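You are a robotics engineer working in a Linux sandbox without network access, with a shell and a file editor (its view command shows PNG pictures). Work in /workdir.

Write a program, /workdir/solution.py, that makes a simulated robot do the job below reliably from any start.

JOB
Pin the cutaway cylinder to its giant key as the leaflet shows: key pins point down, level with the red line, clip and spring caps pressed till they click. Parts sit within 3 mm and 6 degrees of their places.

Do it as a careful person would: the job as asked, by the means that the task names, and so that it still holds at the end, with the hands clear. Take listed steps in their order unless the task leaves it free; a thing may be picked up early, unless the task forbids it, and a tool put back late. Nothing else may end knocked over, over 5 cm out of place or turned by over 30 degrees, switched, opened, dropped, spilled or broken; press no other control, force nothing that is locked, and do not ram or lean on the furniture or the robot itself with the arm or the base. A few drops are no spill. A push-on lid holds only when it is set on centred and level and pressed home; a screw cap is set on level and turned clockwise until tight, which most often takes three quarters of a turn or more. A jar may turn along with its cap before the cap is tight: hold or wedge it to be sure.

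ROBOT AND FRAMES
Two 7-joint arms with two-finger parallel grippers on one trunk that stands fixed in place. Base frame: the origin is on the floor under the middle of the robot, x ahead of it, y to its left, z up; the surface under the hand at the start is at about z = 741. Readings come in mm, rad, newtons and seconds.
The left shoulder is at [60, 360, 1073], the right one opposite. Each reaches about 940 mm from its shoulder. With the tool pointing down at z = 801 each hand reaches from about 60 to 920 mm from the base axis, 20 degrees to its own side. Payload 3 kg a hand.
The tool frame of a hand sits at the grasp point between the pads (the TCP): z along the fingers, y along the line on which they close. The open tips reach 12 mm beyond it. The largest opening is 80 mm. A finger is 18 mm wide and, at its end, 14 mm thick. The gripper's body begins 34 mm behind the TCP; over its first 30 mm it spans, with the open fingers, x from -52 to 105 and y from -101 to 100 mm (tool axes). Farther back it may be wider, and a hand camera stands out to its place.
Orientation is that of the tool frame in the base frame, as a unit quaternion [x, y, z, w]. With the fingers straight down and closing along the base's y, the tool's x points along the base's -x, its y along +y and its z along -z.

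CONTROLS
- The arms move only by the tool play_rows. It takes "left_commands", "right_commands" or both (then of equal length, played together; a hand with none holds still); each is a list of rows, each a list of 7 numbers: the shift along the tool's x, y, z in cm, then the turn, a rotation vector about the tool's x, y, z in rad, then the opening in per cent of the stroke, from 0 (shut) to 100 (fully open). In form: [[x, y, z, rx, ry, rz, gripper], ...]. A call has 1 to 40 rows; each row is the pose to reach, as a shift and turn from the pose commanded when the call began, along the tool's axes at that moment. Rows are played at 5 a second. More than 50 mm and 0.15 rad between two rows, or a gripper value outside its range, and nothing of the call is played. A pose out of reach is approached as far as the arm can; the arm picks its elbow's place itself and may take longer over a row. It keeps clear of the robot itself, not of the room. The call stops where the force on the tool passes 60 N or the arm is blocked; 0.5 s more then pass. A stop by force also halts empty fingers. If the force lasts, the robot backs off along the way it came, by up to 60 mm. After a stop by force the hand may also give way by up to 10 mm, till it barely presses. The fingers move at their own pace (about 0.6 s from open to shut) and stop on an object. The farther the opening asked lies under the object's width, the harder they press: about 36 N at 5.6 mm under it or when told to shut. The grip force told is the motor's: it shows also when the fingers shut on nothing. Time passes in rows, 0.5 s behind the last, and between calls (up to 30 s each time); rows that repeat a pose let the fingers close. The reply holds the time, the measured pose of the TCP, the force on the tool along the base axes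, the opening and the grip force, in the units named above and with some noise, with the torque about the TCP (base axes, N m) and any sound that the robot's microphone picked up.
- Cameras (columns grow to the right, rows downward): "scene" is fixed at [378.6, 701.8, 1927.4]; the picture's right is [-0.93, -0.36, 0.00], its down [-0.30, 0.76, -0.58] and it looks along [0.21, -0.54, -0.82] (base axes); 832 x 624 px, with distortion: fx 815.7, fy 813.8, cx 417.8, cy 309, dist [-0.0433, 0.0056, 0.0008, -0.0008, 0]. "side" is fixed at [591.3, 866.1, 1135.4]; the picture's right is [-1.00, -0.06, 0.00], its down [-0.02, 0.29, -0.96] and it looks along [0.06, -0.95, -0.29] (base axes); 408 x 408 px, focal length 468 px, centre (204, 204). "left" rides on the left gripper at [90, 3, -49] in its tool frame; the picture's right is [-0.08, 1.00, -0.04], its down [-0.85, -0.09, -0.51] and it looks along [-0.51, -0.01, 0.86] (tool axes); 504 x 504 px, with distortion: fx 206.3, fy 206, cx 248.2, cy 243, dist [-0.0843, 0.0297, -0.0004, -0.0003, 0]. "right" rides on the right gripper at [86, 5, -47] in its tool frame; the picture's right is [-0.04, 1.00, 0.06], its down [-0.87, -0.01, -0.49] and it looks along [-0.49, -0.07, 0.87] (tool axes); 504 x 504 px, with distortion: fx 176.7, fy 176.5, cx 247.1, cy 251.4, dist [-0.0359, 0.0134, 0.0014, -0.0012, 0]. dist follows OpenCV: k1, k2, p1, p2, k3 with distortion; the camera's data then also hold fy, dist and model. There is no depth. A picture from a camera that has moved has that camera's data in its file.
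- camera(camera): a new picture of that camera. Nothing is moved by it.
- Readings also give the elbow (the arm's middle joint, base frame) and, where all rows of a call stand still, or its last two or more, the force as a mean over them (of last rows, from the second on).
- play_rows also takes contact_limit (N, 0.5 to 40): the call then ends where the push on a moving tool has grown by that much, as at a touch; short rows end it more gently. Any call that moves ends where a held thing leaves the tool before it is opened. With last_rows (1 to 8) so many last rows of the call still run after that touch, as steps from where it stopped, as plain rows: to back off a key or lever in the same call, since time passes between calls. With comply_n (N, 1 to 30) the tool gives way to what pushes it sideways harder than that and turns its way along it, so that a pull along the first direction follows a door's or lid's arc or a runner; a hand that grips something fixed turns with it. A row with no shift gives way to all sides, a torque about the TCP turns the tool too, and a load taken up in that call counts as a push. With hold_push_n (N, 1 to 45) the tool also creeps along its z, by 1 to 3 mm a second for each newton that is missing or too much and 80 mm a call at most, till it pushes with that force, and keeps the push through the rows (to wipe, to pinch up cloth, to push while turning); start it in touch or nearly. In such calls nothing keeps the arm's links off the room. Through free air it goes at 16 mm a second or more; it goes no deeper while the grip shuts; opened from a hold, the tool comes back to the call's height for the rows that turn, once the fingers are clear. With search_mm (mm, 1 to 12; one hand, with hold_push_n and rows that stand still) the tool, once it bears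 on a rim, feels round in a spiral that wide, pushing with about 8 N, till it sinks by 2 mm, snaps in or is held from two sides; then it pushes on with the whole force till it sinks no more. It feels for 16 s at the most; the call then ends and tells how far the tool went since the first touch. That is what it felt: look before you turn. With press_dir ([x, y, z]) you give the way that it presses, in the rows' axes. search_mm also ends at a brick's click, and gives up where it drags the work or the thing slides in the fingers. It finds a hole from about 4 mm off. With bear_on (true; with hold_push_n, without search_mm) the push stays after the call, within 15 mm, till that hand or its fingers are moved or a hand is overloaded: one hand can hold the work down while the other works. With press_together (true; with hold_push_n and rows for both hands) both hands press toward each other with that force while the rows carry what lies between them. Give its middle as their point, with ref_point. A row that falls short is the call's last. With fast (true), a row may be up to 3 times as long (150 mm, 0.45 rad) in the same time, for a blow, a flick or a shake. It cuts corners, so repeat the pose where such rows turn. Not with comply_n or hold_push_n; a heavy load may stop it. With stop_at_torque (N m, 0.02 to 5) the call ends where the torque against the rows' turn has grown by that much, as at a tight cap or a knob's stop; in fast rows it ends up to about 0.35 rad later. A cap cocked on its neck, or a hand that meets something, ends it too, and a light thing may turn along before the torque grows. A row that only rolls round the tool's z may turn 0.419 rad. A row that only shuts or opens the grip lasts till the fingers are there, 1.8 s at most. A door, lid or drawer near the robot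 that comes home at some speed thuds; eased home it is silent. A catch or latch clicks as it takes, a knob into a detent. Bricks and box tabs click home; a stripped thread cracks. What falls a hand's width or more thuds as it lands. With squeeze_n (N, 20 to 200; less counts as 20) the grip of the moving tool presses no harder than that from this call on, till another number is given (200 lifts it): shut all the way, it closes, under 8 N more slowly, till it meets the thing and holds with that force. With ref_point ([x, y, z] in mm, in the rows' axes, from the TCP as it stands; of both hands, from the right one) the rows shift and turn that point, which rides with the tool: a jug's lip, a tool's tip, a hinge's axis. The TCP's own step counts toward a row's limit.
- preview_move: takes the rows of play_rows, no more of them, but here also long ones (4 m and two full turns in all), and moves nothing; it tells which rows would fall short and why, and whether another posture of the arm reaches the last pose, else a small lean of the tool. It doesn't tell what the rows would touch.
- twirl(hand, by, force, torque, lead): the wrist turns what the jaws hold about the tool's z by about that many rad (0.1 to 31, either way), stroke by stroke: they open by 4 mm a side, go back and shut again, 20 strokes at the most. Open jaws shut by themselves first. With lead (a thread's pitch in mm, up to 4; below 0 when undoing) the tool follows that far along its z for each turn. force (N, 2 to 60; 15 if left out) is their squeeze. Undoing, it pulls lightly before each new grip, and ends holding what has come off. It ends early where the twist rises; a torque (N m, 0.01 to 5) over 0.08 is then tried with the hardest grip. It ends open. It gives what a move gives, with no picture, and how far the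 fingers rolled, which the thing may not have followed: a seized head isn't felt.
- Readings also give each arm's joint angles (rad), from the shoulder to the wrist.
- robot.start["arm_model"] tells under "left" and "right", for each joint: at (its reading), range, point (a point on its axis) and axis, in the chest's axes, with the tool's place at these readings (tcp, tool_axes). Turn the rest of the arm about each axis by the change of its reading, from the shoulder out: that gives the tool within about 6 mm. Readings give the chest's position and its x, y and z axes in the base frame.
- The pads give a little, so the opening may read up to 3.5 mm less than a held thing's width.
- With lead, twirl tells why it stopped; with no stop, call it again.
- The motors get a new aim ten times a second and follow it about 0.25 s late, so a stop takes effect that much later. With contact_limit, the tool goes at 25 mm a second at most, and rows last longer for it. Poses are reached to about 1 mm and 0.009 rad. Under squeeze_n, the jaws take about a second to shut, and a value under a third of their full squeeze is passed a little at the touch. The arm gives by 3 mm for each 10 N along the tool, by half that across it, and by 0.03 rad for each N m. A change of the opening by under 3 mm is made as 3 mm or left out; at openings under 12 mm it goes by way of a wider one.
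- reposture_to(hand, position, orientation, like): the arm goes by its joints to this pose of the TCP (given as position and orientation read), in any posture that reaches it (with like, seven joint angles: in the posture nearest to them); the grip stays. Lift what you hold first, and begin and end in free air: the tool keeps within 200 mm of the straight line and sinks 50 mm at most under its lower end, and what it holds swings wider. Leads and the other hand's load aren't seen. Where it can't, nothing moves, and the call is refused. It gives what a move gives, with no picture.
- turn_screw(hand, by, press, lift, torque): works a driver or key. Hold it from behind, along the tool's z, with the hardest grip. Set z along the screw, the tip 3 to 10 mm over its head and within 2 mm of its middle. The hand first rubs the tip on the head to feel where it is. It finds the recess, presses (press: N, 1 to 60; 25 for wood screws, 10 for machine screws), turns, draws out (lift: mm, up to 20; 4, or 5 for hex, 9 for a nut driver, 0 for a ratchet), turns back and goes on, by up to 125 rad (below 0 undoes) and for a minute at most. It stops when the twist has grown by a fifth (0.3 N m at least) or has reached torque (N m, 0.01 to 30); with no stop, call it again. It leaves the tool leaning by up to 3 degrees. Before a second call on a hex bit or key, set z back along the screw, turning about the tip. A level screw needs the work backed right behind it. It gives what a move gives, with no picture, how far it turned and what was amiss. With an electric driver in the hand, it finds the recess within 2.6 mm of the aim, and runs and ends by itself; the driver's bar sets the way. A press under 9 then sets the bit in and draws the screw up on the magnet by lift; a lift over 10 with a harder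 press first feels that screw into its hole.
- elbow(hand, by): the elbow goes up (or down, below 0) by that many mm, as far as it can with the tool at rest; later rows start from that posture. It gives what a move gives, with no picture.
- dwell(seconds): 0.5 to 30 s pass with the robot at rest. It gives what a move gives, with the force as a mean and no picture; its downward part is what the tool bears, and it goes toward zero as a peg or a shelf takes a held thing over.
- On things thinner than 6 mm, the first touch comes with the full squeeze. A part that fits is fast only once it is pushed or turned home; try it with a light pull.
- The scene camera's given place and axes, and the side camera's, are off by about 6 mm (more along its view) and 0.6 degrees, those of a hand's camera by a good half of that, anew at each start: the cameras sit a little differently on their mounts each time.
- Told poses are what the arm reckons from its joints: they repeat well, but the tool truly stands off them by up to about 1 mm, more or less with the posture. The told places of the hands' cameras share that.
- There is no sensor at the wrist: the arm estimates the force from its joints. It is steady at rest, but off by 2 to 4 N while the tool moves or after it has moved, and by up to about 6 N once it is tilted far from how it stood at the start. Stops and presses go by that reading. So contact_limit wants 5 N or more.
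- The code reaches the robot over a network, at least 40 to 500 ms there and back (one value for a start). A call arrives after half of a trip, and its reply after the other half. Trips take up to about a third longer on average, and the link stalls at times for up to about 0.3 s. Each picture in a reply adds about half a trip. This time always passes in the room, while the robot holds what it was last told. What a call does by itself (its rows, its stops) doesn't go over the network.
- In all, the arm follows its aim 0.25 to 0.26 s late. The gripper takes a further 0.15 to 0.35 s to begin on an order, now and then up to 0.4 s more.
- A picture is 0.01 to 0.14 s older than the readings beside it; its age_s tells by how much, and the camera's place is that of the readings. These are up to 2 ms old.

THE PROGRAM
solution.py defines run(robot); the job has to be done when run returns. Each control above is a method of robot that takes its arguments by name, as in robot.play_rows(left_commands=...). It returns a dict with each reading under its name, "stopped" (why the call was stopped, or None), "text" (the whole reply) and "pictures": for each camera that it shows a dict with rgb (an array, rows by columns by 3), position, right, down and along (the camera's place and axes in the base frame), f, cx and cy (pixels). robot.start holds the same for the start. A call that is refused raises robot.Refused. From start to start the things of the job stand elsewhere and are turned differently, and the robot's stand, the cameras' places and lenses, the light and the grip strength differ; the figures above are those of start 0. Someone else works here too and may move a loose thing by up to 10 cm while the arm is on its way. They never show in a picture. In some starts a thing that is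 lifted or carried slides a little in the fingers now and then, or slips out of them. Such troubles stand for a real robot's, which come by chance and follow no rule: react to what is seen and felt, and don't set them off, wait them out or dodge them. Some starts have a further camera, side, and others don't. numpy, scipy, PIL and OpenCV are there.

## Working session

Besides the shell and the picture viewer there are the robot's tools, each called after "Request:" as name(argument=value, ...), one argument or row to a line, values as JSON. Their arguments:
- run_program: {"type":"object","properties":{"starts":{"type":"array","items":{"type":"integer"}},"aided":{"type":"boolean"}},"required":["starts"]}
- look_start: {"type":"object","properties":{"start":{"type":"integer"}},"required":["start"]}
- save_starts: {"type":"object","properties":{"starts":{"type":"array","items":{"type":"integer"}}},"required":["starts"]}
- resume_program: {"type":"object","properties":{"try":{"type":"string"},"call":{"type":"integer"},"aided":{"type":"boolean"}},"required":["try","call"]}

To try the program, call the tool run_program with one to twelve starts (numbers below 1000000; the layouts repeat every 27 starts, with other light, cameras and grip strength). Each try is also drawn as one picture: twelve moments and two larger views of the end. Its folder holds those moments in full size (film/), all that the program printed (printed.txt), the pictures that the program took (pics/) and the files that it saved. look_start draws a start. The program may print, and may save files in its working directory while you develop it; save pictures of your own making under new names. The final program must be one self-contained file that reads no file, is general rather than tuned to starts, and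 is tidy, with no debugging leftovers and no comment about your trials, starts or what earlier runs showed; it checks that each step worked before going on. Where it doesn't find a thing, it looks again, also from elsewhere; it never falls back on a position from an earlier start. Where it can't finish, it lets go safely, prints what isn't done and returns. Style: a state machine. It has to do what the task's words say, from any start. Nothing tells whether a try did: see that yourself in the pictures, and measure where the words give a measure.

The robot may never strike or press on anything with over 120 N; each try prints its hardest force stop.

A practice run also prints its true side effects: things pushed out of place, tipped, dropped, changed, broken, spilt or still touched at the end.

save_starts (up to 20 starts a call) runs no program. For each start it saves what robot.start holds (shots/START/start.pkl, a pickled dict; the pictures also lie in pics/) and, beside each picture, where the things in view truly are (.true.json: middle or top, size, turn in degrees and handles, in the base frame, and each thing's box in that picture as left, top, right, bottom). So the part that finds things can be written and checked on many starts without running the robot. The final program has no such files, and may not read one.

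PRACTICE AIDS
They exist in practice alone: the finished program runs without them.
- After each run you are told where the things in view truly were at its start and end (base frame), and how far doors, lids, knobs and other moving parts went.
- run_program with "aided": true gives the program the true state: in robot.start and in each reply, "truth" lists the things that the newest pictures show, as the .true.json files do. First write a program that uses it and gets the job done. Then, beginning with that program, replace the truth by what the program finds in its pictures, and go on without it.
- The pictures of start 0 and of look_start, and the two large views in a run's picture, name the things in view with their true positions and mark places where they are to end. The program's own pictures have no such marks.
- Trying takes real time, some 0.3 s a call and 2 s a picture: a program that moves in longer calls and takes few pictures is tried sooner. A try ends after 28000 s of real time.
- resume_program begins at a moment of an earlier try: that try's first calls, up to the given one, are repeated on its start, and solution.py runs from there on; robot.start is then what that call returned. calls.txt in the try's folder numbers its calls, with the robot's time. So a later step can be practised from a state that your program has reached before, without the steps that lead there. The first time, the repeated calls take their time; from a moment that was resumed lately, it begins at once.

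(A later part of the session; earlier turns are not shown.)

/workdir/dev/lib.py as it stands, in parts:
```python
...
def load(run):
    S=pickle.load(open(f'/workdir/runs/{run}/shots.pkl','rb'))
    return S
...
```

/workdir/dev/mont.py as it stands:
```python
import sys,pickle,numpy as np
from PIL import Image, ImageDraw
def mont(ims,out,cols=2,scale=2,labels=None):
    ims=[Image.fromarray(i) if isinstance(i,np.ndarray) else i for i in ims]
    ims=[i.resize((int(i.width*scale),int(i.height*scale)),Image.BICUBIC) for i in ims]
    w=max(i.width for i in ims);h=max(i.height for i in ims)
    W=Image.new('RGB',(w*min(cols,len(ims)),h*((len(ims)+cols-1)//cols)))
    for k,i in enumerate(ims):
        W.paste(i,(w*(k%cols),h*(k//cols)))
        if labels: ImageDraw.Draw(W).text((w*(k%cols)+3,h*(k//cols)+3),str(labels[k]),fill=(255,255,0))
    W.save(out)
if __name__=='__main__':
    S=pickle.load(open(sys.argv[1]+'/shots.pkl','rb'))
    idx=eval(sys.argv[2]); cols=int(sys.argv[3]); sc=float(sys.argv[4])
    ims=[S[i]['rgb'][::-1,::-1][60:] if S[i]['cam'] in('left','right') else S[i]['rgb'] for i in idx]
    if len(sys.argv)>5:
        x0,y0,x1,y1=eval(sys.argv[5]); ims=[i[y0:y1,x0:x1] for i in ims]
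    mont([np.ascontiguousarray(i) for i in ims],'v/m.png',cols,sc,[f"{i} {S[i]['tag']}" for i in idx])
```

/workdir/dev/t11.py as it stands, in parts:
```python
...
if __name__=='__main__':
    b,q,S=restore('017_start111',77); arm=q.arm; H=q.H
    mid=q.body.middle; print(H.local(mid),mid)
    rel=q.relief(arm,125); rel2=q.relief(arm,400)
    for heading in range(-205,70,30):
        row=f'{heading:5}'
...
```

```bash
cd /workdir && awk '/===== red/{f=1} f' runs/022_start12/log.txt | grep -v "  shot" | grep -v -E "^  \[.*w [0-9.]+ ?[0-9]*$" | cut -c1-230 | head -70
```

```text
===== red key pin left 50.0 call 340 shot 81
grip 342 [25.31 291.84 33.46] 0.00 7.00 23.70 9.41
  preview every row is in reach
there 0.81
DROP at [25.27 291.87 183.23]
SLIPPED align  call 352
STATE review call 352 shot 82
FAILED review call 352 shot 82
STATE seek call 352 shot 82
inspect [25.31 291.84 17.46] 3 0.45 [28.84 292.54 24.75] [-0.10 0.03 -0.99]
true [27.27 292.50 16.48] 16
inspect [-54.41 232.76 25.13] 3 0.27 [-56.89 206.21 16.08] [-0.10 -0.03 0.99]
true [27.27 292.50 16.48] 16
inspect [-54.41 323.45 25.13] 3 0.29 [-61.59 335.94 17.60] [0.70 0.13 0.71]
true [27.27 292.50 16.48] 16
inspect [-57.44 208.58 33.90] 3 0.20 [-59.62 203.68 22.21] [0.02 -0.05 -1.00]
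true [27.27 292.50 16.48] 16
inspect [-57.44 181.37 25.13] 3 0.20 [-54.45 200.39 19.25] [-0.79 0.48 0.38]
true [27.27 292.50 16.48] 16
inspect [-65.47 -250.30 12.86] 3 0.28 [-76.37 -274.13 6.49] [-0.05 -0.99 0.10]
true [27.27 292.50 16.48] 16
inspect [-65.68 -280.44 12.86] 3 0.23 [-76.32 -275.01 6.54] [-0.02 -1.00 0.05]
true [27.27 292.50 16.48] 16
inspect [-53.89 -319.71 7.15] 3 0.10 [-63.88 -310.36 20.21] [0.01 -0.48 -0.88]
true [27.27 292.50 16.48] 16
inspect [-65.27 -220.15 12.86] 3 0.23 [-77.90 -204.35 26.71] [0.02 -0.01 1.00]
true [27.27 292.50 16.48] 16
FAILED plan call 457 shot 115
STATE gather call 457 shot 115
grip 376 [28.84 292.54 28.25] -196.71 -0.00 24.77 7.33
  preview every row is in reach
STATE lay_down call 464 shot 115
  [1251.8] l at [28.78 292.44 147.98] err [205.98 254.98 -23.54] [3.00 45.78 -34.76] f [-0.5 -1.1  0.3] w 0.0  stopped in row 4 (left hand): the held thing left the tool; the commanded pose is now the measured one
ODD left [28.78 292.44 147.98] [205.98 254.98 -23.54] stopped in row 4 (left hand): the held thing left the tool; the commanded pose is now the measured one
SLIPPED lay_down  call 467
STATE seek call 467 shot 115
inspect [28.84 292.54 24.75] 3 0.46 [28.67 294.87 25.06] [-0.05 -0.21 -0.98]
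true [26.27 292.40 16.48] 20
inspect [-54.41 232.76 25.13] 3 0.26 [-54.87 249.26 20.03] [-0.79 0.04 0.61]
true [26.27 292.40 16.48] 20
inspect [-54.41 323.45 25.13] 3 0.19 [-60.05 336.13 14.81] [0.53 0.09 0.85]
true [26.27 292.40 16.48] 20
inspect [-65.47 -250.30 12.86] 3 0.25 [-76.42 -224.50 7.49] [-0.00 1.00 0.02]
true [26.27 292.40 16.48] 20
inspect [-59.67 -283.49 7.15] 3 0.25 [-76.55 -272.65 7.10] [0.03 -1.00 -0.03]
true [26.27 292.40 16.48] 20
inspect [-53.89 -319.71 7.15] 3 0.18 [-63.26 -302.21 22.50] [-0.10 -0.93 0.35]
true [26.27 292.40 16.48] 20
inspect [-65.22 -214.12 12.86] 3 0.22 [-78.14 -203.47 28.10] [-0.04 -0.00 1.00]
true [26.27 292.40 16.48] 20
FAILED plan call 552 shot 142
STATE gather call 552 shot 142
grip 286 [28.67 294.87 28.56] -103.00 -0.00 24.76 7.33
  preview every row is in reach
STATE lay_down call 558 shot 142
  [1598.1] l at [-152.34 19.77 22.18] err [0.48 0.18 7.69] [-0.11 -0.08 0.12] f [-0.5 -1.6  1.3] w 11.6 7 stopped in row 16 (left hand): TOUCH
STATE seek call 566 shot 142
  [1616.0] l at [-138.06 10.85 165.58] err [-10.66 1.66 0.01] [-0.03 -0.11 -30.57] f [-0.6 -1.2 -0.1] w 79.6  left hand out of reach, approached as far as the arm can: row 19 (row 19: joint 1 at its end (1 is at the shoulder); sho
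ODD left [-138.06 10.85 165.58] [-10.66 1.66 0.01] left hand out of reach, approached as far as the arm can: row 19 (row 19: joint 1 at its end (1 is at the shoulder); short by 2.0 mm and 0.087 rad)
  [1617.6] l at [-134.75 11.96 146.48] err [-7.26 2.46 76.92] [0.03 0.11 -24.51] f [ 0.6 -1.4  1.1] w 79.6 14 left hand out of reach, approached as far as the arm can: row 5 (row 5: joint 1 at its end (1 is at the shoulder); short
ODD left [-134.75 11.96 146.48] [-7.26 2.46 76.92] left hand out of reach, approached as far as the arm can: row 5 (row 5: joint 1 at its end (1 is at the shoulder); short by 5.0 mm and 0.017 rad)
  [1619.4] l at [-133.36 14.30 193.98] err [-5.66 4.66 28.41] [0.00 -0.00 -24.10] f [-0.3 -1.   0.2] w 79.6  left hand out of reach, approached as far as the arm can: row 6 (row 6: joint 1 at its end (1 is at the shoulder); short 
ODD left [-133.36 14.30 193.98] [-5.66 4.66 28.41] left hand out of reach, approached as far as the arm can: row 6 (row 6: joint 1 at its end (1 is at the shoulder); short by 10.0 mm and 0.0 rad)
  [1623.9] l at [-139.25 44.28 167.98] err [0.39 0.91 2.41] [-0.37 0.18 -3.13] f [ 0.1 -0.4  0.2] w 79.6  left hand out of reach, approached as far as the arm can: row 18 (row 18: joint 1, 7 at its end (1 is at the shoulder); shor
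ODD left [-139.25 44.28 167.98] [0.39 0.91 2.41] left hand out of reach, approached as far as the arm can: row 18 (row 18: joint 1, 7 at its end (1 is at the shoulder); short by 2.0 mm and 0.07 rad)
  [1625.3] l at [-139.36 46.58 153.28] err [0.49 3.21 83.72] [-0.47 0.13 -3.18] f [ 0.5 -0.4  1.1] w 79.6 14 left hand out of reach, approached as far as the arm can: row 4 (row 4: joint 1, 7 at its end (1 is at the shoulder); sho
ODD left [-139.36 46.58 153.28] [0.49 3.21 83.72] left hand out of reach, approached as far as the arm can: row 4 (row 4: joint 1, 7 at its end (1 is at the shoulder); short by 6.0 mm and 0.017 rad)
ODD left [-138.75 47.54 249.88] [1.19 4.11 84.31]
inspect [-150.00 20.63 19.56] 1 0.00 [-150.00 20.63 19.56] [0.50 0.18 -0.84]
true [-144.38 20.51 6.48] 90
```

```bash
cd /workdir && awk '/===== red/{f=1} f' runs/022_start12/log.txt | grep -v "  shot" | grep -v ^ODD | awk '/1616.0/{f=1} f' | sed 's/left hand out of reach, approached as far as the arm can//; s/(1 is at the shoulder)//' | cut -c1-200 | sed -n '8,50p'; grep -h -o "joint [0-9, ]* at its end" runs/01[4-7]*/log.txt runs/02*/log.txt | sort | uniq -c; grep -c "at its end" runs/01[47]*/log.txt runs/02*/log.txt | grep -v ":0"; python3 - <<'E'
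import pickle
s=pickle.load(open('/workdir/shots/0/start.pkl','rb'))
print(s['arm_model']['left']['range'], [k for k in s])
E
```

```text
true [-144.38 20.51 6.48] 90
  [1629.1] l at [-138.83 47.33 249.68] err [-0.10 -0.20 -0.20] [-0.17 0.30 -0.16] f [ 0.4  0.1 -0.3] w 79.6 
  [1634.9] l at [10.61 198.06 231.88] err [-21.73 -17.22 1.88] [-0.01 -0.16 18.12] f [-0.2 -1.1  0.1] w 79.6 
  [1636.0] l at [0.37 176.32 231.68] err [72.68 130.17 1.68] [0.12 -0.01 -61.29] f [ 0.7 -1.1 -0.5] w 79.6  : row 2 (row 2: joint 1 at its end ; short by 8.0 mm and 0.052 rad)
  [1639.0] l at [-60.41 270.92 229.48] err [-0.33 0.95 -0.52] [-0.12 -0.11 -0.32] f [-0.1 -1.4  0. ] w 79.6 
  [1645.8] l at [-165.19 6.63 166.08] err [0.31 -0.12 0.47] [-0.22 -0.06 -0.34] f [-1.6 -0.8  0.5] w 79.6 
  [1651.0] l at [-165.92 6.96 57.48] err [-0.39 0.28 0.48] [-0.22 -0.06 -0.09] f [ 1.  -1.2  0.8] w 79.6 14
  [1655.3] l at [-135.14 11.82 166.48] err [-12.59 2.28 0.91] [-0.29 -0.16 -37.25] f [-0.8 -1.3  0.7] w 79.6  : row 18 (row 18: joint 1 at its end ; short by 2.0 mm and 0.105 rad)
  [1656.8] l at [-132.75 13.15 151.88] err [-10.09 3.38 94.88] [-0.25 -0.05 -32.26] f [-0.6 -2.   1. ] w 79.6 14 : row 4 (row 4: joint 1 at its end ; short by 5.0 mm and 0.017 rad)
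  [1658.3] l at [-132.51 14.88 190.98] err [-9.69 5.08 25.41] [-0.37 -0.02 -31.85] f [-0.6 -1.4 -0.5] w 79.6  : row 5 (row 5: joint 1 at its end ; short by 10.0 mm and 0.0 rad)
  [1662.8] l at [-134.34 43.33 167.28] err [0.26 -0.57 1.45] [-0.10 -0.06 -3.69] f [ 0.  -1.9  0.9] w 79.6  : row 19 (row 19: joint 1, 7 at its end ; short by 1.0 mm and 0.052 rad)
  [1664.2] l at [-133.53 45.41 153.88] err [1.26 1.43 96.88] [-0.10 -0.06 -3.79] f [-0.5 -1.   0.8] w 79.6 14 : row 4 (row 4: joint 1, 7 at its end ; short by 6.0 mm and 0.017 rad)
  [1667.2] l at [-133.77 46.90 262.78] err [1.16 2.93 96.95] [-0.10 -0.06 -3.79] f [-0.8 -1.2 -1. ] w 79.6 
inspect [-145.10 21.16 7.00] 1 0.00 [-150.00 20.63 19.56] [0.50 0.18 -0.84]
true [-144.38 20.51 6.48] 90
  [1675.2] l at [-82.13 275.53 164.08] err [-1.28 -0.10 -1.59] [-0.25 0.05 0.13] f [-1.  -0.4  0.5] w 79.6 
  [1679.4] l at [-81.52 275.39 83.48] err [-0.68 -0.30 -0.42] [-0.25 0.05 0.16] f [-0.1 -0.7  0.1] w 79.6 14
  [1684.7] l at [-38.03 279.72 164.58] err [-0.28 -0.00 -0.99] [-0.11 0.03 0.20] f [-0.3 -0.9 -1.5] w 79.6 
  [1688.9] l at [-38.60 279.37 83.28] err [-0.88 -0.30 -0.62] [-0.11 0.03 0.20] f [ 0.1 -0.9  0. ] w 79.6 14
  [1693.3] l at [-50.64 312.90 164.58] err [-0.63 0.05 -0.99] [-0.10 -0.06 0.16] f [ 0.2 -0.3 -0.2] w 79.6 
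  [1697.5] l at [-50.39 312.32 83.48] err [-0.43 -0.55 -0.42] [-0.10 -0.06 0.10] f [ 0.3 -0.5  0.4] w 79.6 14
inspect [-60.46 290.20 33.90] 3 0.19 [-59.38 291.59 20.98] [0.07 0.03 -1.00]
true [-144.38 20.51 6.48] 90
  [1714.0] l at [-74.83 184.72 165.48] err [-0.04 -0.34 -0.09] [0.22 0.06 -0.20] f [0.3 0.1 1. ] w 79.6 
  [1718.7] l at [-75.13 184.79 75.38] err [-0.34 -0.24 0.25] [0.22 0.06 -0.09] f [1.  0.1 0.8] w 79.6 14
  [1724.2] l at [-31.81 188.71 165.18] err [-0.14 -0.34 -0.39] [-0.27 0.31 0.34] f [-1. -1.  0.] w 79.6 
  [1728.8] l at [-32.12 188.78 74.68] err [-0.44 -0.24 -0.45] [-0.27 0.31 0.09] f [-0.6  0.1 -0.1] w 79.6 14
  [1733.4] l at [-43.93 222.03 165.68] err [0.01 -0.19 0.11] [0.26 0.02 0.10] f [ 0.1 -0.7 -0.7] w 79.6 
  [1738.0] l at [-44.26 222.30 74.88] err [-0.29 0.11 -0.25] [-0.20 -0.11 0.00] f [ 0.  -0.8  0.6] w 79.6 14
inspect [-54.41 199.51 25.13] 3 0.15 [-60.32 203.90 20.67] [0.00 -0.00 -1.00]
true [-144.38 20.51 6.48] 90
  [1754.5] l at [6.77 205.94 164.98] err [-0.06 -0.29 -0.59] [-0.53 0.21 0.02] f [-0.5 -0.5  0.5] w 79.6 
  [1759.1] l at [6.75 207.14 71.68] err [0.04 0.91 -0.01] [0.17 -0.19 0.13] f [-0.3 -0.3  1.3] w 79.6 14
  [1764.6] l at [43.97 211.99 168.18] err [-0.60 0.88 0.34] [-0.18 -0.03 -0.20] f [-0.4 -0.3 -0.7] w 79.6 
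  [1768.8] l at [44.55 213.25 83.38] err [0.10 2.08 9.43] [0.29 0.08 0.30] f [ 0.7 -0.4  0.2] w 79.6 14 : row 18 (row 18: joint 1 at its end ; short by 5.0 mm and 0.0 rad)
  [1771.6] l at [44.43 212.44 177.68] err [-0.10 1.28 9.84] [0.29 0.08 0.30] f [-0.6 -0.7 -0.4] w 79.6 
  [1773.2] l at [42.57 221.61 175.48] err [2.89 -22.14 7.47] [3.03 -4.02 -68.80] f [-0.4 -1.8  1. ] w 79.6  : row 5 (row 5: joint 1 at its end ; short by 1.0 mm and 0.07 rad)
  [1774.6] l at [41.21 226.60 161.28] err [1.99 -17.04 83.67] [2.88 -3.32 -58.48] f [ 0.  -0.9  0.2] w 79.6 14 : row 4 (row 4: joint 1 at its end ; short by 5.0 mm and 0.052 rad)
  [1776.8] l at [35.88 225.61 228.98] err [-3.41 -17.54 60.97] [2.88 -3.32 -58.60] f [-0.4 -0.9 -0.3] w 79.6  : row 8 (row 8: joint 1 at its end ; short by 5.0 mm and 0.0 rad)
inspect [27.21 220.67 21.69] 1 0.00 [-150.00 20.63 19.56] [0.50 0.18 -0.84]
true [-144.38 20.51 6.48] 90
  [1777.7] l at [35.66 226.89 228.98] err [-0.10 1.30 0.00] [2.97 -3.24 -55.50] f [ 0.1 -0.2 -1.4] w 79.6  : row 1 (row 1: joint 1 at its end ; short by 1.0 mm and 0.052 rad)
  [1780.3] l at [-245.11 403.35 250.98] err [-1.00 -1.50 -0.50] [-0.42 -0.06 0.52] f [ 0.2 -0.7  0.7] w 79.6 
     99 joint 1 at its end
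     12 joint 1, 7 at its end
     14 joint 2, 7 at its end
      1 joint 3, 7 at its end
    439 joint 7 at its end
runs/021_start3/log.txt:19
runs/021_start4/log.txt:10
runs/021_start5/log.txt:28
runs/021_start6/log.txt:14
runs/022_start12/log.txt:111
runs/022_start8/log.txt:1
[[-2.86234, 2.86234], [-1.72788, 1.72788], [-2.86234, 2.86234], [0.10472, 3.03687], [-2.86234, 2.86234], [-0.57596, 3.12414], [-3.64774, 2.07694]] ['stopped', 'text', 'clock', 'left_position', 'left_orientation', 'left_ft_force', 'left_wrist_torque', 'left_grip_width', 'left_grip_force', 'left_joint angles', 'left_elbow', 'right_position', 'right_orientation', 'right_ft_force', 'right_wrist_torque', 'right_grip_width', 'right_grip_force', 'right_joint angles', 'right_elbow', 'chest position', 'chest axes', 'pictures', 'arm_model']
```

```bash
cd /workdir && W=900 python3 dev/rec.py runs/022_start9 | sed -n '5p;8p' | cut -c1-900; W=900 python3 dev/rec.py runs/022_start8 | sed -n '8p' | cut -c1-700; grep -n "joint 2, 7" runs/022_start8/log.txt | head -1; grep -B6 -A12 -m1 "0.79 0.68" runs/022_start8/log.txt | grep -v -E "  shot|^ODD" | sed 's/hand out of reach, approached as far as the arm can//; s/(1 is at the shoulder)//'| cut -c1-210
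```

```text
* driver l g35/3 S:align SEEK@99 i(24,135,11 z0.7)0.42 i(25,137,6 z-0.1)0.43 i(25,137,7 z-0.1)0.43 i(-32,331,16 z0.1)0.13!57 i(-68,204,15 z-0.2)0.26!93 i(24,136,11 z0.7)0.42 i(19,-78,63 z1.0)0.33!127 i(-82,-190,6 z-0.1)0.24!238 i(4,89,64 z1.0)0.41!40 i(9,88,65 z0.9)0.43!39 F:plan g-88/20 LAY_DOWN@135 SEEK@135 i(-143,22,6 z0.0)0.56 g-167/-50 G0.71/0.69 e
* spring r g0/5 S:align F:press SEEK@163 i(82,-271,18 z-0.4)0.32 i(85,-272,31 z1.0)0.00 i(11,-85,25 z-0.5)0.49 i(-11,-87,34 z-0.8)0.51 F:plan F:gather SEEK@175 i(-10,-85,24 z-0.4)0.50 i(-11,-87,34 z-0.8)0.00 i(10,-85,22 z-0.4)0.51 F:plan F:gather SEEK@184 i(10,-85,21 z-0.5)0.55 i(10,-85,22 z-0.4)0.00 i(12,-85,26 z-0.4)0.54 F:plan F:gather SEEK@193 i(10,-87,26 z-0.7)0.54 i(12,-85,26 z-0.4)0.00 i(15,-85,22 z-0.7)0.51 F:plan F:gather GIVEUP
* spring r g-0/3 S:align SEEK@223 i(89,-361,21 z-0.1)0.41!123 i(14,-243,9 z0.2)0.61!10 g206/-34 G0.79/0.68 e ODD-reach ODD-reach ODD-reach ODD-reach ODD-reach ODD ODD-reach ODD-reach ODD-reach ODD-reach ODD F:press SEEK@234 i(0,-50,140 z1.0)0.78!12 g-0/3 G0.85/0.84 e ODD-reach ODD-reach ODD-reach ODD-reach ODD-reach ODD ODD-reach ODD-reach ODD-reach ODD-reach ODD-reach ODD F:press SEEK@239 i(0,-50,140 z1.0)0.79!12 g-0/3 G0.88/0.88 e ODD-reach ODD-reach ODD-reach ODD-reach ODD-reach ODD ODD-reach ODD-reach ODD-reach ODD-reach ODD-reach ODD F:press SEEK@244 i(0,-50,141 z1.0)0.78!12 g-0/3 GIVEUP
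  [2646.2] r at [8.90 -245.61 50.31] err [0.24 0.33 -0.56] [0.08 -0.18 -0.19] f [0.  0.2 1.3] w 17.2 
  [2654.5] r at [-2.85 -54.00 194.01] err [-0.18 0.31 0.22] [0.04 0.20 0.16] f [-0.7  0.8  2.6] w 17.2 
  [2655.8] r at [-2.76 -54.30 187.21] err [-0.08 0.01 0.15] [0.04 0.20 0.16] f [-0.9  0.3  2.9] w 17.2 14
  [2658.7] l at [-104.63 9.34 124.84] err [-0.60 -0.69 -0.16] [0.08 -0.10 0.06] f [ 2.8  2.  -0.4] w 79.4 
gauge 0.79 0.68 [-0.50 0.07 -0.56] [-1.02 -0.06 0.80] [-0.01 0.42 -0.00]
  [2661.5] r at [-3.13 -53.49 169.71] err [-0.41 -0.09 0.04] [-0.00 -0.05 0.02] f [-0.6  0.3  3.9] w 17.2 
  [2662.7] r at [-3.14 -53.69 169.71] err [-0.41 -0.29 0.04] [-0.00 -0.05 0.02] f [-0.7  0.2  3.9] w 17.2 
  [2663.8] r at [-3.14 -53.69 169.71] err [-0.41 -0.29 0.04] [-0.00 -0.05 0.02] f [-0.7  0.3  3.8] w 17.2 
  [2664.9] r at [-2.03 -53.43 169.41] err [0.69 0.01 -0.26] [-0.00 -0.05 0.02] f [-0.7 -0.1  4.1] w 17.2 
  [2666.9] r at [-2.22 -53.12 162.41] err [0.49 0.31 -0.26] [-0.00 -0.05 0.02] f [-1.9  0.5  3.2] w 17.2 10
entry 0 0 [0.53 -0.22 -5.26]
  [2668.4] r at [-2.02 -53.33 153.61] err [0.69 0.11 0.46] [-0.00 -0.05 0.02] f [-0.9  0.4  3.9] w 17.2 12
deep -14.06 -14.52
  [2670.4] r at [-2.12 -53.33 153.61] err [0.59 0.11 0.46] [-0.00 -0.05 0.02] f [-1.   0.3  3.9] w 24.1 
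  [2672.2] r at [-2.74 -53.80 183.21] err [-0.01 -0.39 0.06] [-0.00 -0.05 0.02] f [-1.3  0.8  3. ] w 24.1 
  [2675.2] r at [4.06 -43.66 171.61] err [0.07 0.33 -0.06] [-0.04 0.16 0.06] f [0.9 1.1 0.9] w 0.0 
  [2676.7] r at [4.27 -43.37 162.61] err [0.27 0.63 -0.06] [-0.08 -0.00 0.06] f [-0.3  1.3  1.6] w 0.0 10
```

```bash
cd /workdir && grep -A30 -m1 "0.79 0.68" runs/022_start8/log.txt | tail -18| grep -v -E "  shot|^ODD" | sed 's/hand out of reach, approached as far as the arm can//; s/(1 is at the shoulder)//'| cut -c1-210 | head -6;  grep -B1 -A22 "call 163" runs/022_start9/log.txt | head -0; awk '/===== spring/{n++} n==2' runs/022_start9/log.txt | grep -v -E "  shot|^ODD" | cut -c1-160 | sed -n '9,36p'
```

```text
  [2679.5] r at [4.15 -43.97 158.61] err [0.21 -0.17 2.94] [-0.07 0.00 -0.04] f [-2.   2.1  6.2] w 0.0 
  [2681.8] r at [4.26 -43.67 158.51] err [0.61 -0.18 9.84] [0.09 -0.04 -0.04] f [-2.1  1.1 11. ] w 0.0  right : row 8 (row 8: the arm would meet the other arm; short by 4.0 mm and 0.0 rad)
  [2683.3] r at [4.26 -43.67 158.51] err [0.93 -0.35 16.84] [0.09 -0.04 -0.04] f [-2.2  1.2 10.9] w 0.0  right : row 4 (row 4: the arm would meet the other arm; short by 4.0 mm and 0.0 rad)
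  [2684.9] r at [4.26 -43.67 158.51] err [1.26 -0.53 23.84] [0.09 -0.04 -0.04] f [-2.2  1.  10.9] w 0.0  right : row 4 (row 4: the arm would meet the other arm; short by 4.0 mm and 0.0 rad)
  [2686.4] r at [4.26 -43.67 158.51] err [1.59 -0.68 30.84] [0.09 -0.04 -0.04] f [-2.1  1.1 11. ] w 0.0  right : row 4 (row 4: the arm would meet the other arm; short by 4.0 mm and 0.0 rad)
  [2687.9] r at [4.26 -43.67 158.51] err [1.90 -0.84 37.84] [0.09 -0.04 -0.04] f [-2.1  1.1 11. ] w 0.0  right : row 4 (row 4: the arm would meet the other arm; short by 4.0 mm and 0.0 rad)
  [1840.7] r at [84.28 -271.46 92.60] err [-0.38 0.11 0.11] [0.16 -0.16 -0.21] f [-0.1 -0.8 -1.4] w 29.5 
  [1843.0] r at [84.07 -271.56 62.80] err [-0.58 0.01 0.31] [0.16 -0.16 -0.21] f [ 1.  -0.6 -2.3] w 29.5 14
  [1845.3] r at [83.89 -270.95 37.70] err [-0.78 0.61 0.21] [0.16 -0.16 -0.21] f [ 1.9 -1.4 -1.2] w 29.5 12
  [1847.3] r at [83.89 -270.95 37.80] err [-0.78 0.61 0.31] [0.16 -0.16 -0.21] f [ 1.9 -1.4 -1.1] w 16.9 
  [1849.2] r at [84.37 -271.57 73.90] err [-0.28 0.01 0.41] [0.16 -0.16 -0.21] f [ 0.8 -0.3 -3. ] w 16.9 
DROP at [16.60 -74.59 184.95]
SLIPPED align  call 750
STATE review call 750 shot 163
  [1856.4] r at [3.78 -18.00 167.20] err [-0.19 -0.22 -0.12] [-0.03 0.17 -0.02] f [ 2.1 -0.6 -1. ] w 0.0 
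  [1857.9] r at [3.20 -17.38 157.80] err [-0.79 0.38 -0.52] [-0.03 0.17 -0.02] f [ 0.3 -1.5 -2.9] w 0.0 10
  [1860.6] r at [3.48 -17.99 151.00] err [-0.54 0.00 -0.32] [-0.03 0.17 -0.02] f [ 2.  -2.4 -0.2] w 0.0 
  [1863.3] r at [3.68 -17.90 144.00] err [-0.64 0.46 -0.32] [-0.03 0.17 -0.02] f [ 0.3 -1.3 -1.8] w 0.0 
proud -9.32 [0.30 -1.30 -1.80]
  [1865.0] r at [3.58 -17.90 178.40] err [-0.39 -0.12 0.08] [-0.03 0.17 -0.02] f [-0.3 -2.6 -3.5] w 0.0 
  [1866.5] r at [3.21 -16.98 166.90] err [-0.79 0.78 -0.42] [-0.03 0.17 -0.02] f [ 0.2 -1.2 -0.9] w 0.0 
  [1868.0] r at [3.58 -17.90 158.40] err [-0.39 -0.12 0.08] [-0.03 0.17 -0.02] f [ 0.9 -0.4 -1.7] w 0.0 10
  [1870.7] r at [4.29 -17.62 150.60] err [0.17 0.24 -0.72] [-0.03 0.17 -0.02] f [-0.2 -0.6 -1.1] w 0.0 
  [1873.3] r at [4.19 -17.62 144.50] err [0.10 0.33 0.18] [-0.03 0.17 -0.02] f [ 0.7 -1.1 -0.7] w 0.0 
proud -8.82 [0.70 -1.10 -0.70]
  [1875.0] r at [4.29 -17.82 178.40] err [0.31 -0.02 0.08] [-0.03 0.17 -0.02] f [ 1.4 -0.8 -1.2] w 0.0 
FAILED press call 760 shot 163
STATE seek call 760 shot 163
  [1879.0] r at [63.71 -258.26 163.50] err [0.27 0.11 0.26] [0.08 -0.14 0.20] f [ 1.3 -0.9 -2.3] w 79.9 
  [1883.3] r at [63.70 -258.56 81.10] err [0.27 -0.19 -0.30] [0.08 -0.14 0.09] f [-0.7 -0.9 -3.4] w 79.9 14
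  [1889.1] r at [96.01 -261.75 167.50] err [0.07 -0.16 -0.10] [-0.02 0.03 -0.06] f [-0.2 -1.3 -2.4] w 79.9 
  [1893.4] r at [95.53 -261.24 85.00] err [-0.43 0.34 -0.23] [-0.02 0.03 -0.06] f [ 0.8 -1.7 -2.3] w 79.9 14
  [1898.0] r at [91.02 -294.10 168.00] err [-0.21 0.39 -0.07] [-0.08 0.22 0.20] f [ 0.6  0.4 -1. ] w 79.9 
  [1899.5] r at [91.30 -294.61 157.00] err [0.09 -0.11 -0.48] [0.02 -0.09 -0.12] f [-1.4 -1.7 -1.9] w 79.9 14
```

```bash
cd /workdir && awk '/===== spring/{n++} n==2' runs/022_start9/log.txt | grep -v -E "^ODD" | cut -c1-200 | awk '/1899.5/{f=1} f' | head -14; grep -B8 -m1 "inspect.* 1 0.00.*-86" runs/022_start9/log.txt | cut -c1-200; python3 - <<'E'
import pickle,numpy as np
S=pickle.load(open('/workdir/runs/022_start9/shots.pkl','rb'))
print([(i,s['tag'][:7]) for i,s in enumerate(S) if 97<i<112 or 168<i<180])
E
python3 dev/mont.py runs/022_start9 "[99,100,101,172,173,174]" 3 0.9
```

```text
  [1899.5] r at [91.30 -294.61 157.00] err [0.09 -0.11 -0.48] [0.02 -0.09 -0.12] f [-1.4 -1.7 -1.9] w 79.9 14
  shot 165 right
inspect [84.65 -271.59 31.40] 3 0.32 [82.40 -271.10 18.44] [0.34 -0.86 -0.37]
  [1909.3] r at [85.25 -295.81 220.80] err [0.58 -0.22 0.40] [0.02 -0.09 -0.12] f [ 1.5 -1.  -2.1] w 79.9 
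  [1915.8] r at [61.88 -211.67 229.50] err [-0.36 0.23 -0.50] [-0.00 0.16 0.01] f [ 1.9 -0.6 -1.6] w 79.9 
  shot 166 right
  [1919.8] r at [-60.59 -39.64 229.90] err [-0.60 0.34 -0.10] [0.23 -0.34 0.01] f [ 1.1 -2.4 -2.2] w 79.9 
  shot 167 right
  [1922.5] r at [-59.36 -270.22 230.20] err [0.64 -0.20 0.20] [-0.34 -0.12 0.13] f [ 0.5 -0.7 -1.4] w 79.9 
  shot 168 right
inspect [207.33 44.43 7.00] 0 0.00 [84.65 -271.59 31.40] [0.00 0.00 1.00]
  [1930.6] r at [-3.07 -69.70 162.90] err [0.38 0.02 0.31] [-0.19 0.17 -0.13] f [ 0.1 -1.8 -2.5] w 79.9 
  [1931.9] r at [-3.16 -69.40 156.80] err [0.28 0.32 0.57] [-0.19 0.17 -0.13] f [ 0.5 -1.1 -0.7] w 79.9 14
  shot 169 right
[(98, 'locate/'), (99, 'inspect'), (100, 'inspect'), (101, 'inspect'), (102, 'inspect'), (103, 'inspect'), (104, 'inspect'), (105, 'look_fr'), (106, 'look_fr'), (107, 'look_fr'), (108, 'inspect'), (109, 'inspect'), (110, 'inspect'), (111, 'inspect'), (169, 'inspect'), (170, 'inspect'), (171, 'inspect'), (172, 'inspect'), (173, 'inspect'), (174, 'inspect'), (175, 'inspect'), (176, 'inspect'), (177, 'inspect'), (178, 'look_fr'), (179, 'look_fr')]
```

View /workdir/v/m.png

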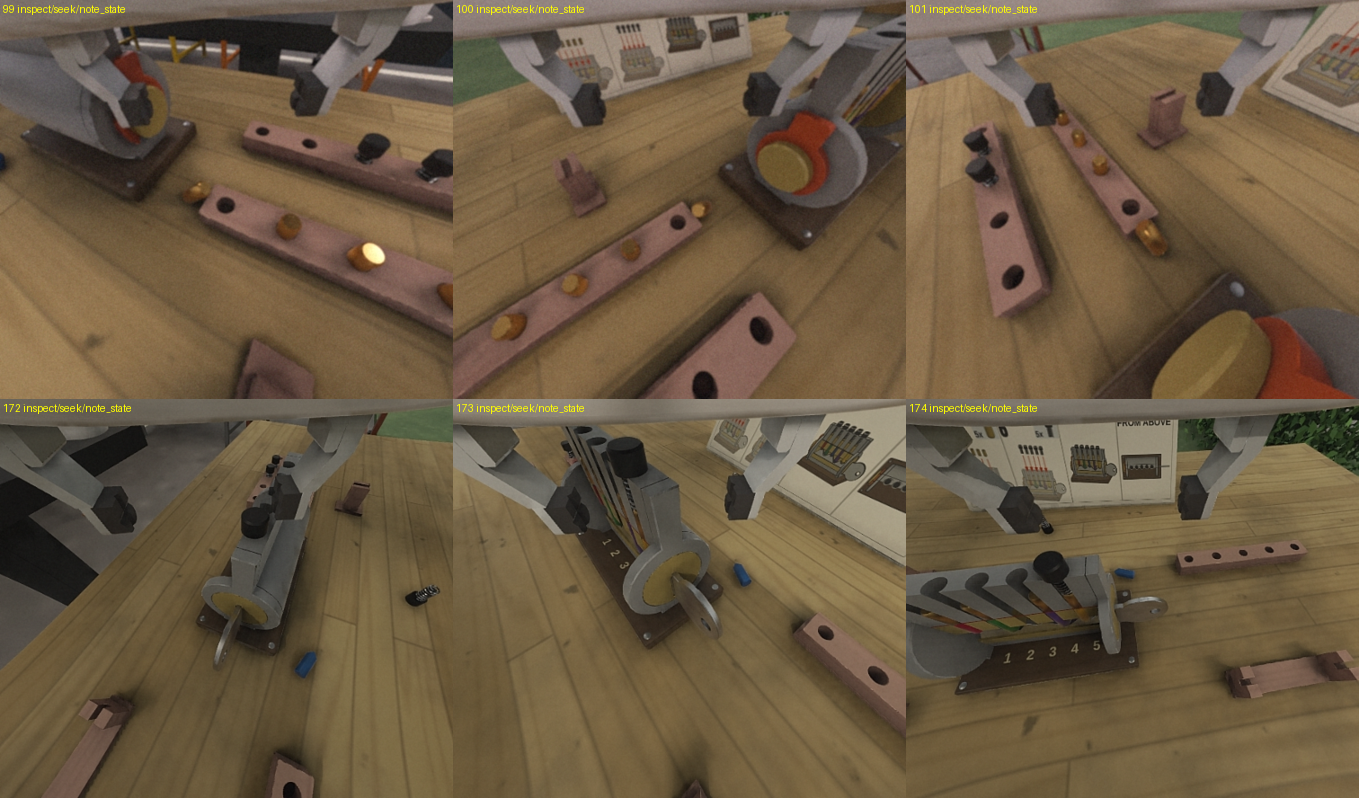

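```bash
cd /workdir && sed -i "s/restore('017_start111',77)/restore(sys.argv[1],int(sys.argv[2]))/; s/for heading in range(-205,70,30):/for heading in arm.sign*np.arange(-225,90,22):/" dev/t11.py && python3 dev/t11.py 022_start9 62; cat dev/t10.py | cut -c1-200
```

```text
[ 83.13 -86.73   5.86] [832.73 -20.01 745.46]
  225 | 674-102-102  -19  -82 | 681 -95 -95  -14  -90 | 698 -89 -89  -14  -97 | 724 -85 -85  -14  -97 | 764 -90 -81  113   20 | 803-142 -79  113   20 | 831-170 -73  113   20 | 852-191 -70  113   20
  203 | 674-102-102  -19 -102 | 678 -95 -95  -19 -102 | 694 -82 -82  -19 -102 | 721 -63 -63  -31 -104 | 764-158 -30  113   20 | 806-214 -13  113   20 | 836-250   2  113   20 | 859-275   2  113   20
  181 | 675-121-121  -53  -18 | 682-107-107  -53  -18 | 698 -87 -87  -53  -18 | 724 -58 -46  113  -18 | 764-158 -25  113  -18 | 803-219   2  113  -18 | 830-258   2  113  -18 | 852-283   2  113  -18
  159 | 692-125-125  -53   18 | 699-113-113  -53   18 | 713 -93 -93  -53   18 | 733 -59 -59  -53   18 | 764-150 -25  113  -18 | 794-206   2  113  -18 | 816-242   2  113  -18 | 833-267   2  113  -18
  137 | 732-112-112  -53   18 | 733 -97 -97  -53   18 | 738 -63 -63  -53   18 | 748 -40 -40  -53   18 | 764 -88 -11   31 -104 | 781-126  -1  113  -18 | 794-154   2  113  -18 | 805-183   2   31 -104
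  115 | 787-102-102  -19   61 | 778 -95 -95  -19   61 | 770 -96 -77   19 -102 | 766-114 -63   19 -102 | 764-136 -27   31 -104 | 767-159 -24   31 -104 | 770-177 -21   31 -104 | 773-189 -19   31 -104
   93 | 847-159-102  -31 -104 | 827-149 -95  -19 -102 | 805-146 -89  -19 -102 | 784-140 -85  -19 -102 | 764-135 -81  -19 -102 | 752-143 -73   19 -102 | 746-146 -45   19 -102 | 742-149 -34   19 -102
   71 | 901-255-102  -31 -104 | 871-223 -95  -31 -104 | 835-191 -89  -31 -104 | 800-165 -85  -31 -104 | 764-136 -81  -31 -104 | 740-123 -85  -19 -102 | 727-113 -87  -19 -102 | 718-104 -86  -19 -102
   49 | 939-334 -42  -34  -34 | 902-258 -42  -31 -104 | 857-193 -76  -31 -104 | 812-141 -80  -31 -104 | 764 -92 -81  -31 -104 | 732 -85 -85   14   83 | 714 -87 -87   14   76 | 703 -89 -89   14   76
   27 | 956-500   3  -42  -24 | 916-356   3  -44  -19 | 866-162   3  -44  -19 | 817 -53 -18  -31 -104 | 764 -53 -53   31  104 | 729 -61 -61   31   76 | 709 -78 -78   19  102 | 697 -86 -86   19  102
    5 | 947-564   3  -48   -0 | 908-410   3  -48   -0 | 861-204 -24  -48   -0 | 814 -47 -46  -68   15 | 764 -68 -68   76   14 | 730 -85 -85   76   14 | 712 -96 -96   76   14 | 700-104-104   76   14
  -17 | 914-527 -16  -46   13 | 882-380 -10  -44   19 | 843-234  -7  -68   72 | 804-123 -46  -68   72 | 764 -68 -68   76  -18 | 737 -89 -89   95   20 | 722-100-100   88   20 | 713-110-110   89   20
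  -39 | 864-390 -11  -34   34 | 841-321   0  -68   72 | 814-238   3  -68   72 | 789-148 -45  -68   72 | 764 -72 -68  -31  104 | 748 -90 -90  101  -12 | 740-104-104  101  -12 | 734-115-115  101  -12
  -61 | 805-279   1  -31  104 | 793-239   3  -31  104 | 780-195  -9  -31  104 | 771-165 -20  -31  104 | 764-132 -27  -31  104 | 762-107 -80  -19  102 | 762 -97 -96  -19  102 | 764-109-109  113  -18
  -83 | 747-187 -34  -31  104 | 745-171 -34  -31  104 | 747-159 -32  -31  104 | 753-148 -47  -19  102 | 764-139 -76  -19  102 | 777-135 -85  -19  102 | 787-132 -87   13  102 | 796-133 -89   19  102
exec(open('/workdir/dev/t6.py').read().split("if __name__")[0])
Part.pick=lambda self:True
def cover(st,leaf,step=30,kind='driver'):
    b=bench_for(st); H=b.housing[b.left]; rng=np.random.default_rng(0)
    q=[p for p in b.parts if p.kind==kind][0]
    for p in b.parts[:15]:
        if p is not q and rng.random()<.5: p.body=p.body.moved(H.at(0,0,90))
    rel=Relief(H,[*b.fixtures,*[p.body for p in b.parts if p is not q]],leaf); q.relief=lambda a,leaflet=0:rel
    print('start',st,H.p,'leaf',leaf)
    for x in range(130,-201,-step):
        row=''
        for y in range(450,-451,-step):
            c=H.p+H.R@[x,y,PIN_R]; R=turn(Z,rng.uniform(0,360))@turn(Y,90)
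            q.body=q.body.moved(c+R[:,2]*q.length/2,R); q.arm=b.left if y>0 else b.right; q.bore=0; q.misses=[]
            if rel.room(q.body.placed(q.body.shape.skin(2))).min()<-3: row+='#'; continue
            row+='.' if q.plan() else 'g' if q.gather() else 'X'
        print(f'{x:5}',row)
if __name__=='__main__':
    cover(int(sys.argv[1]),int(sys.argv[2]))
```

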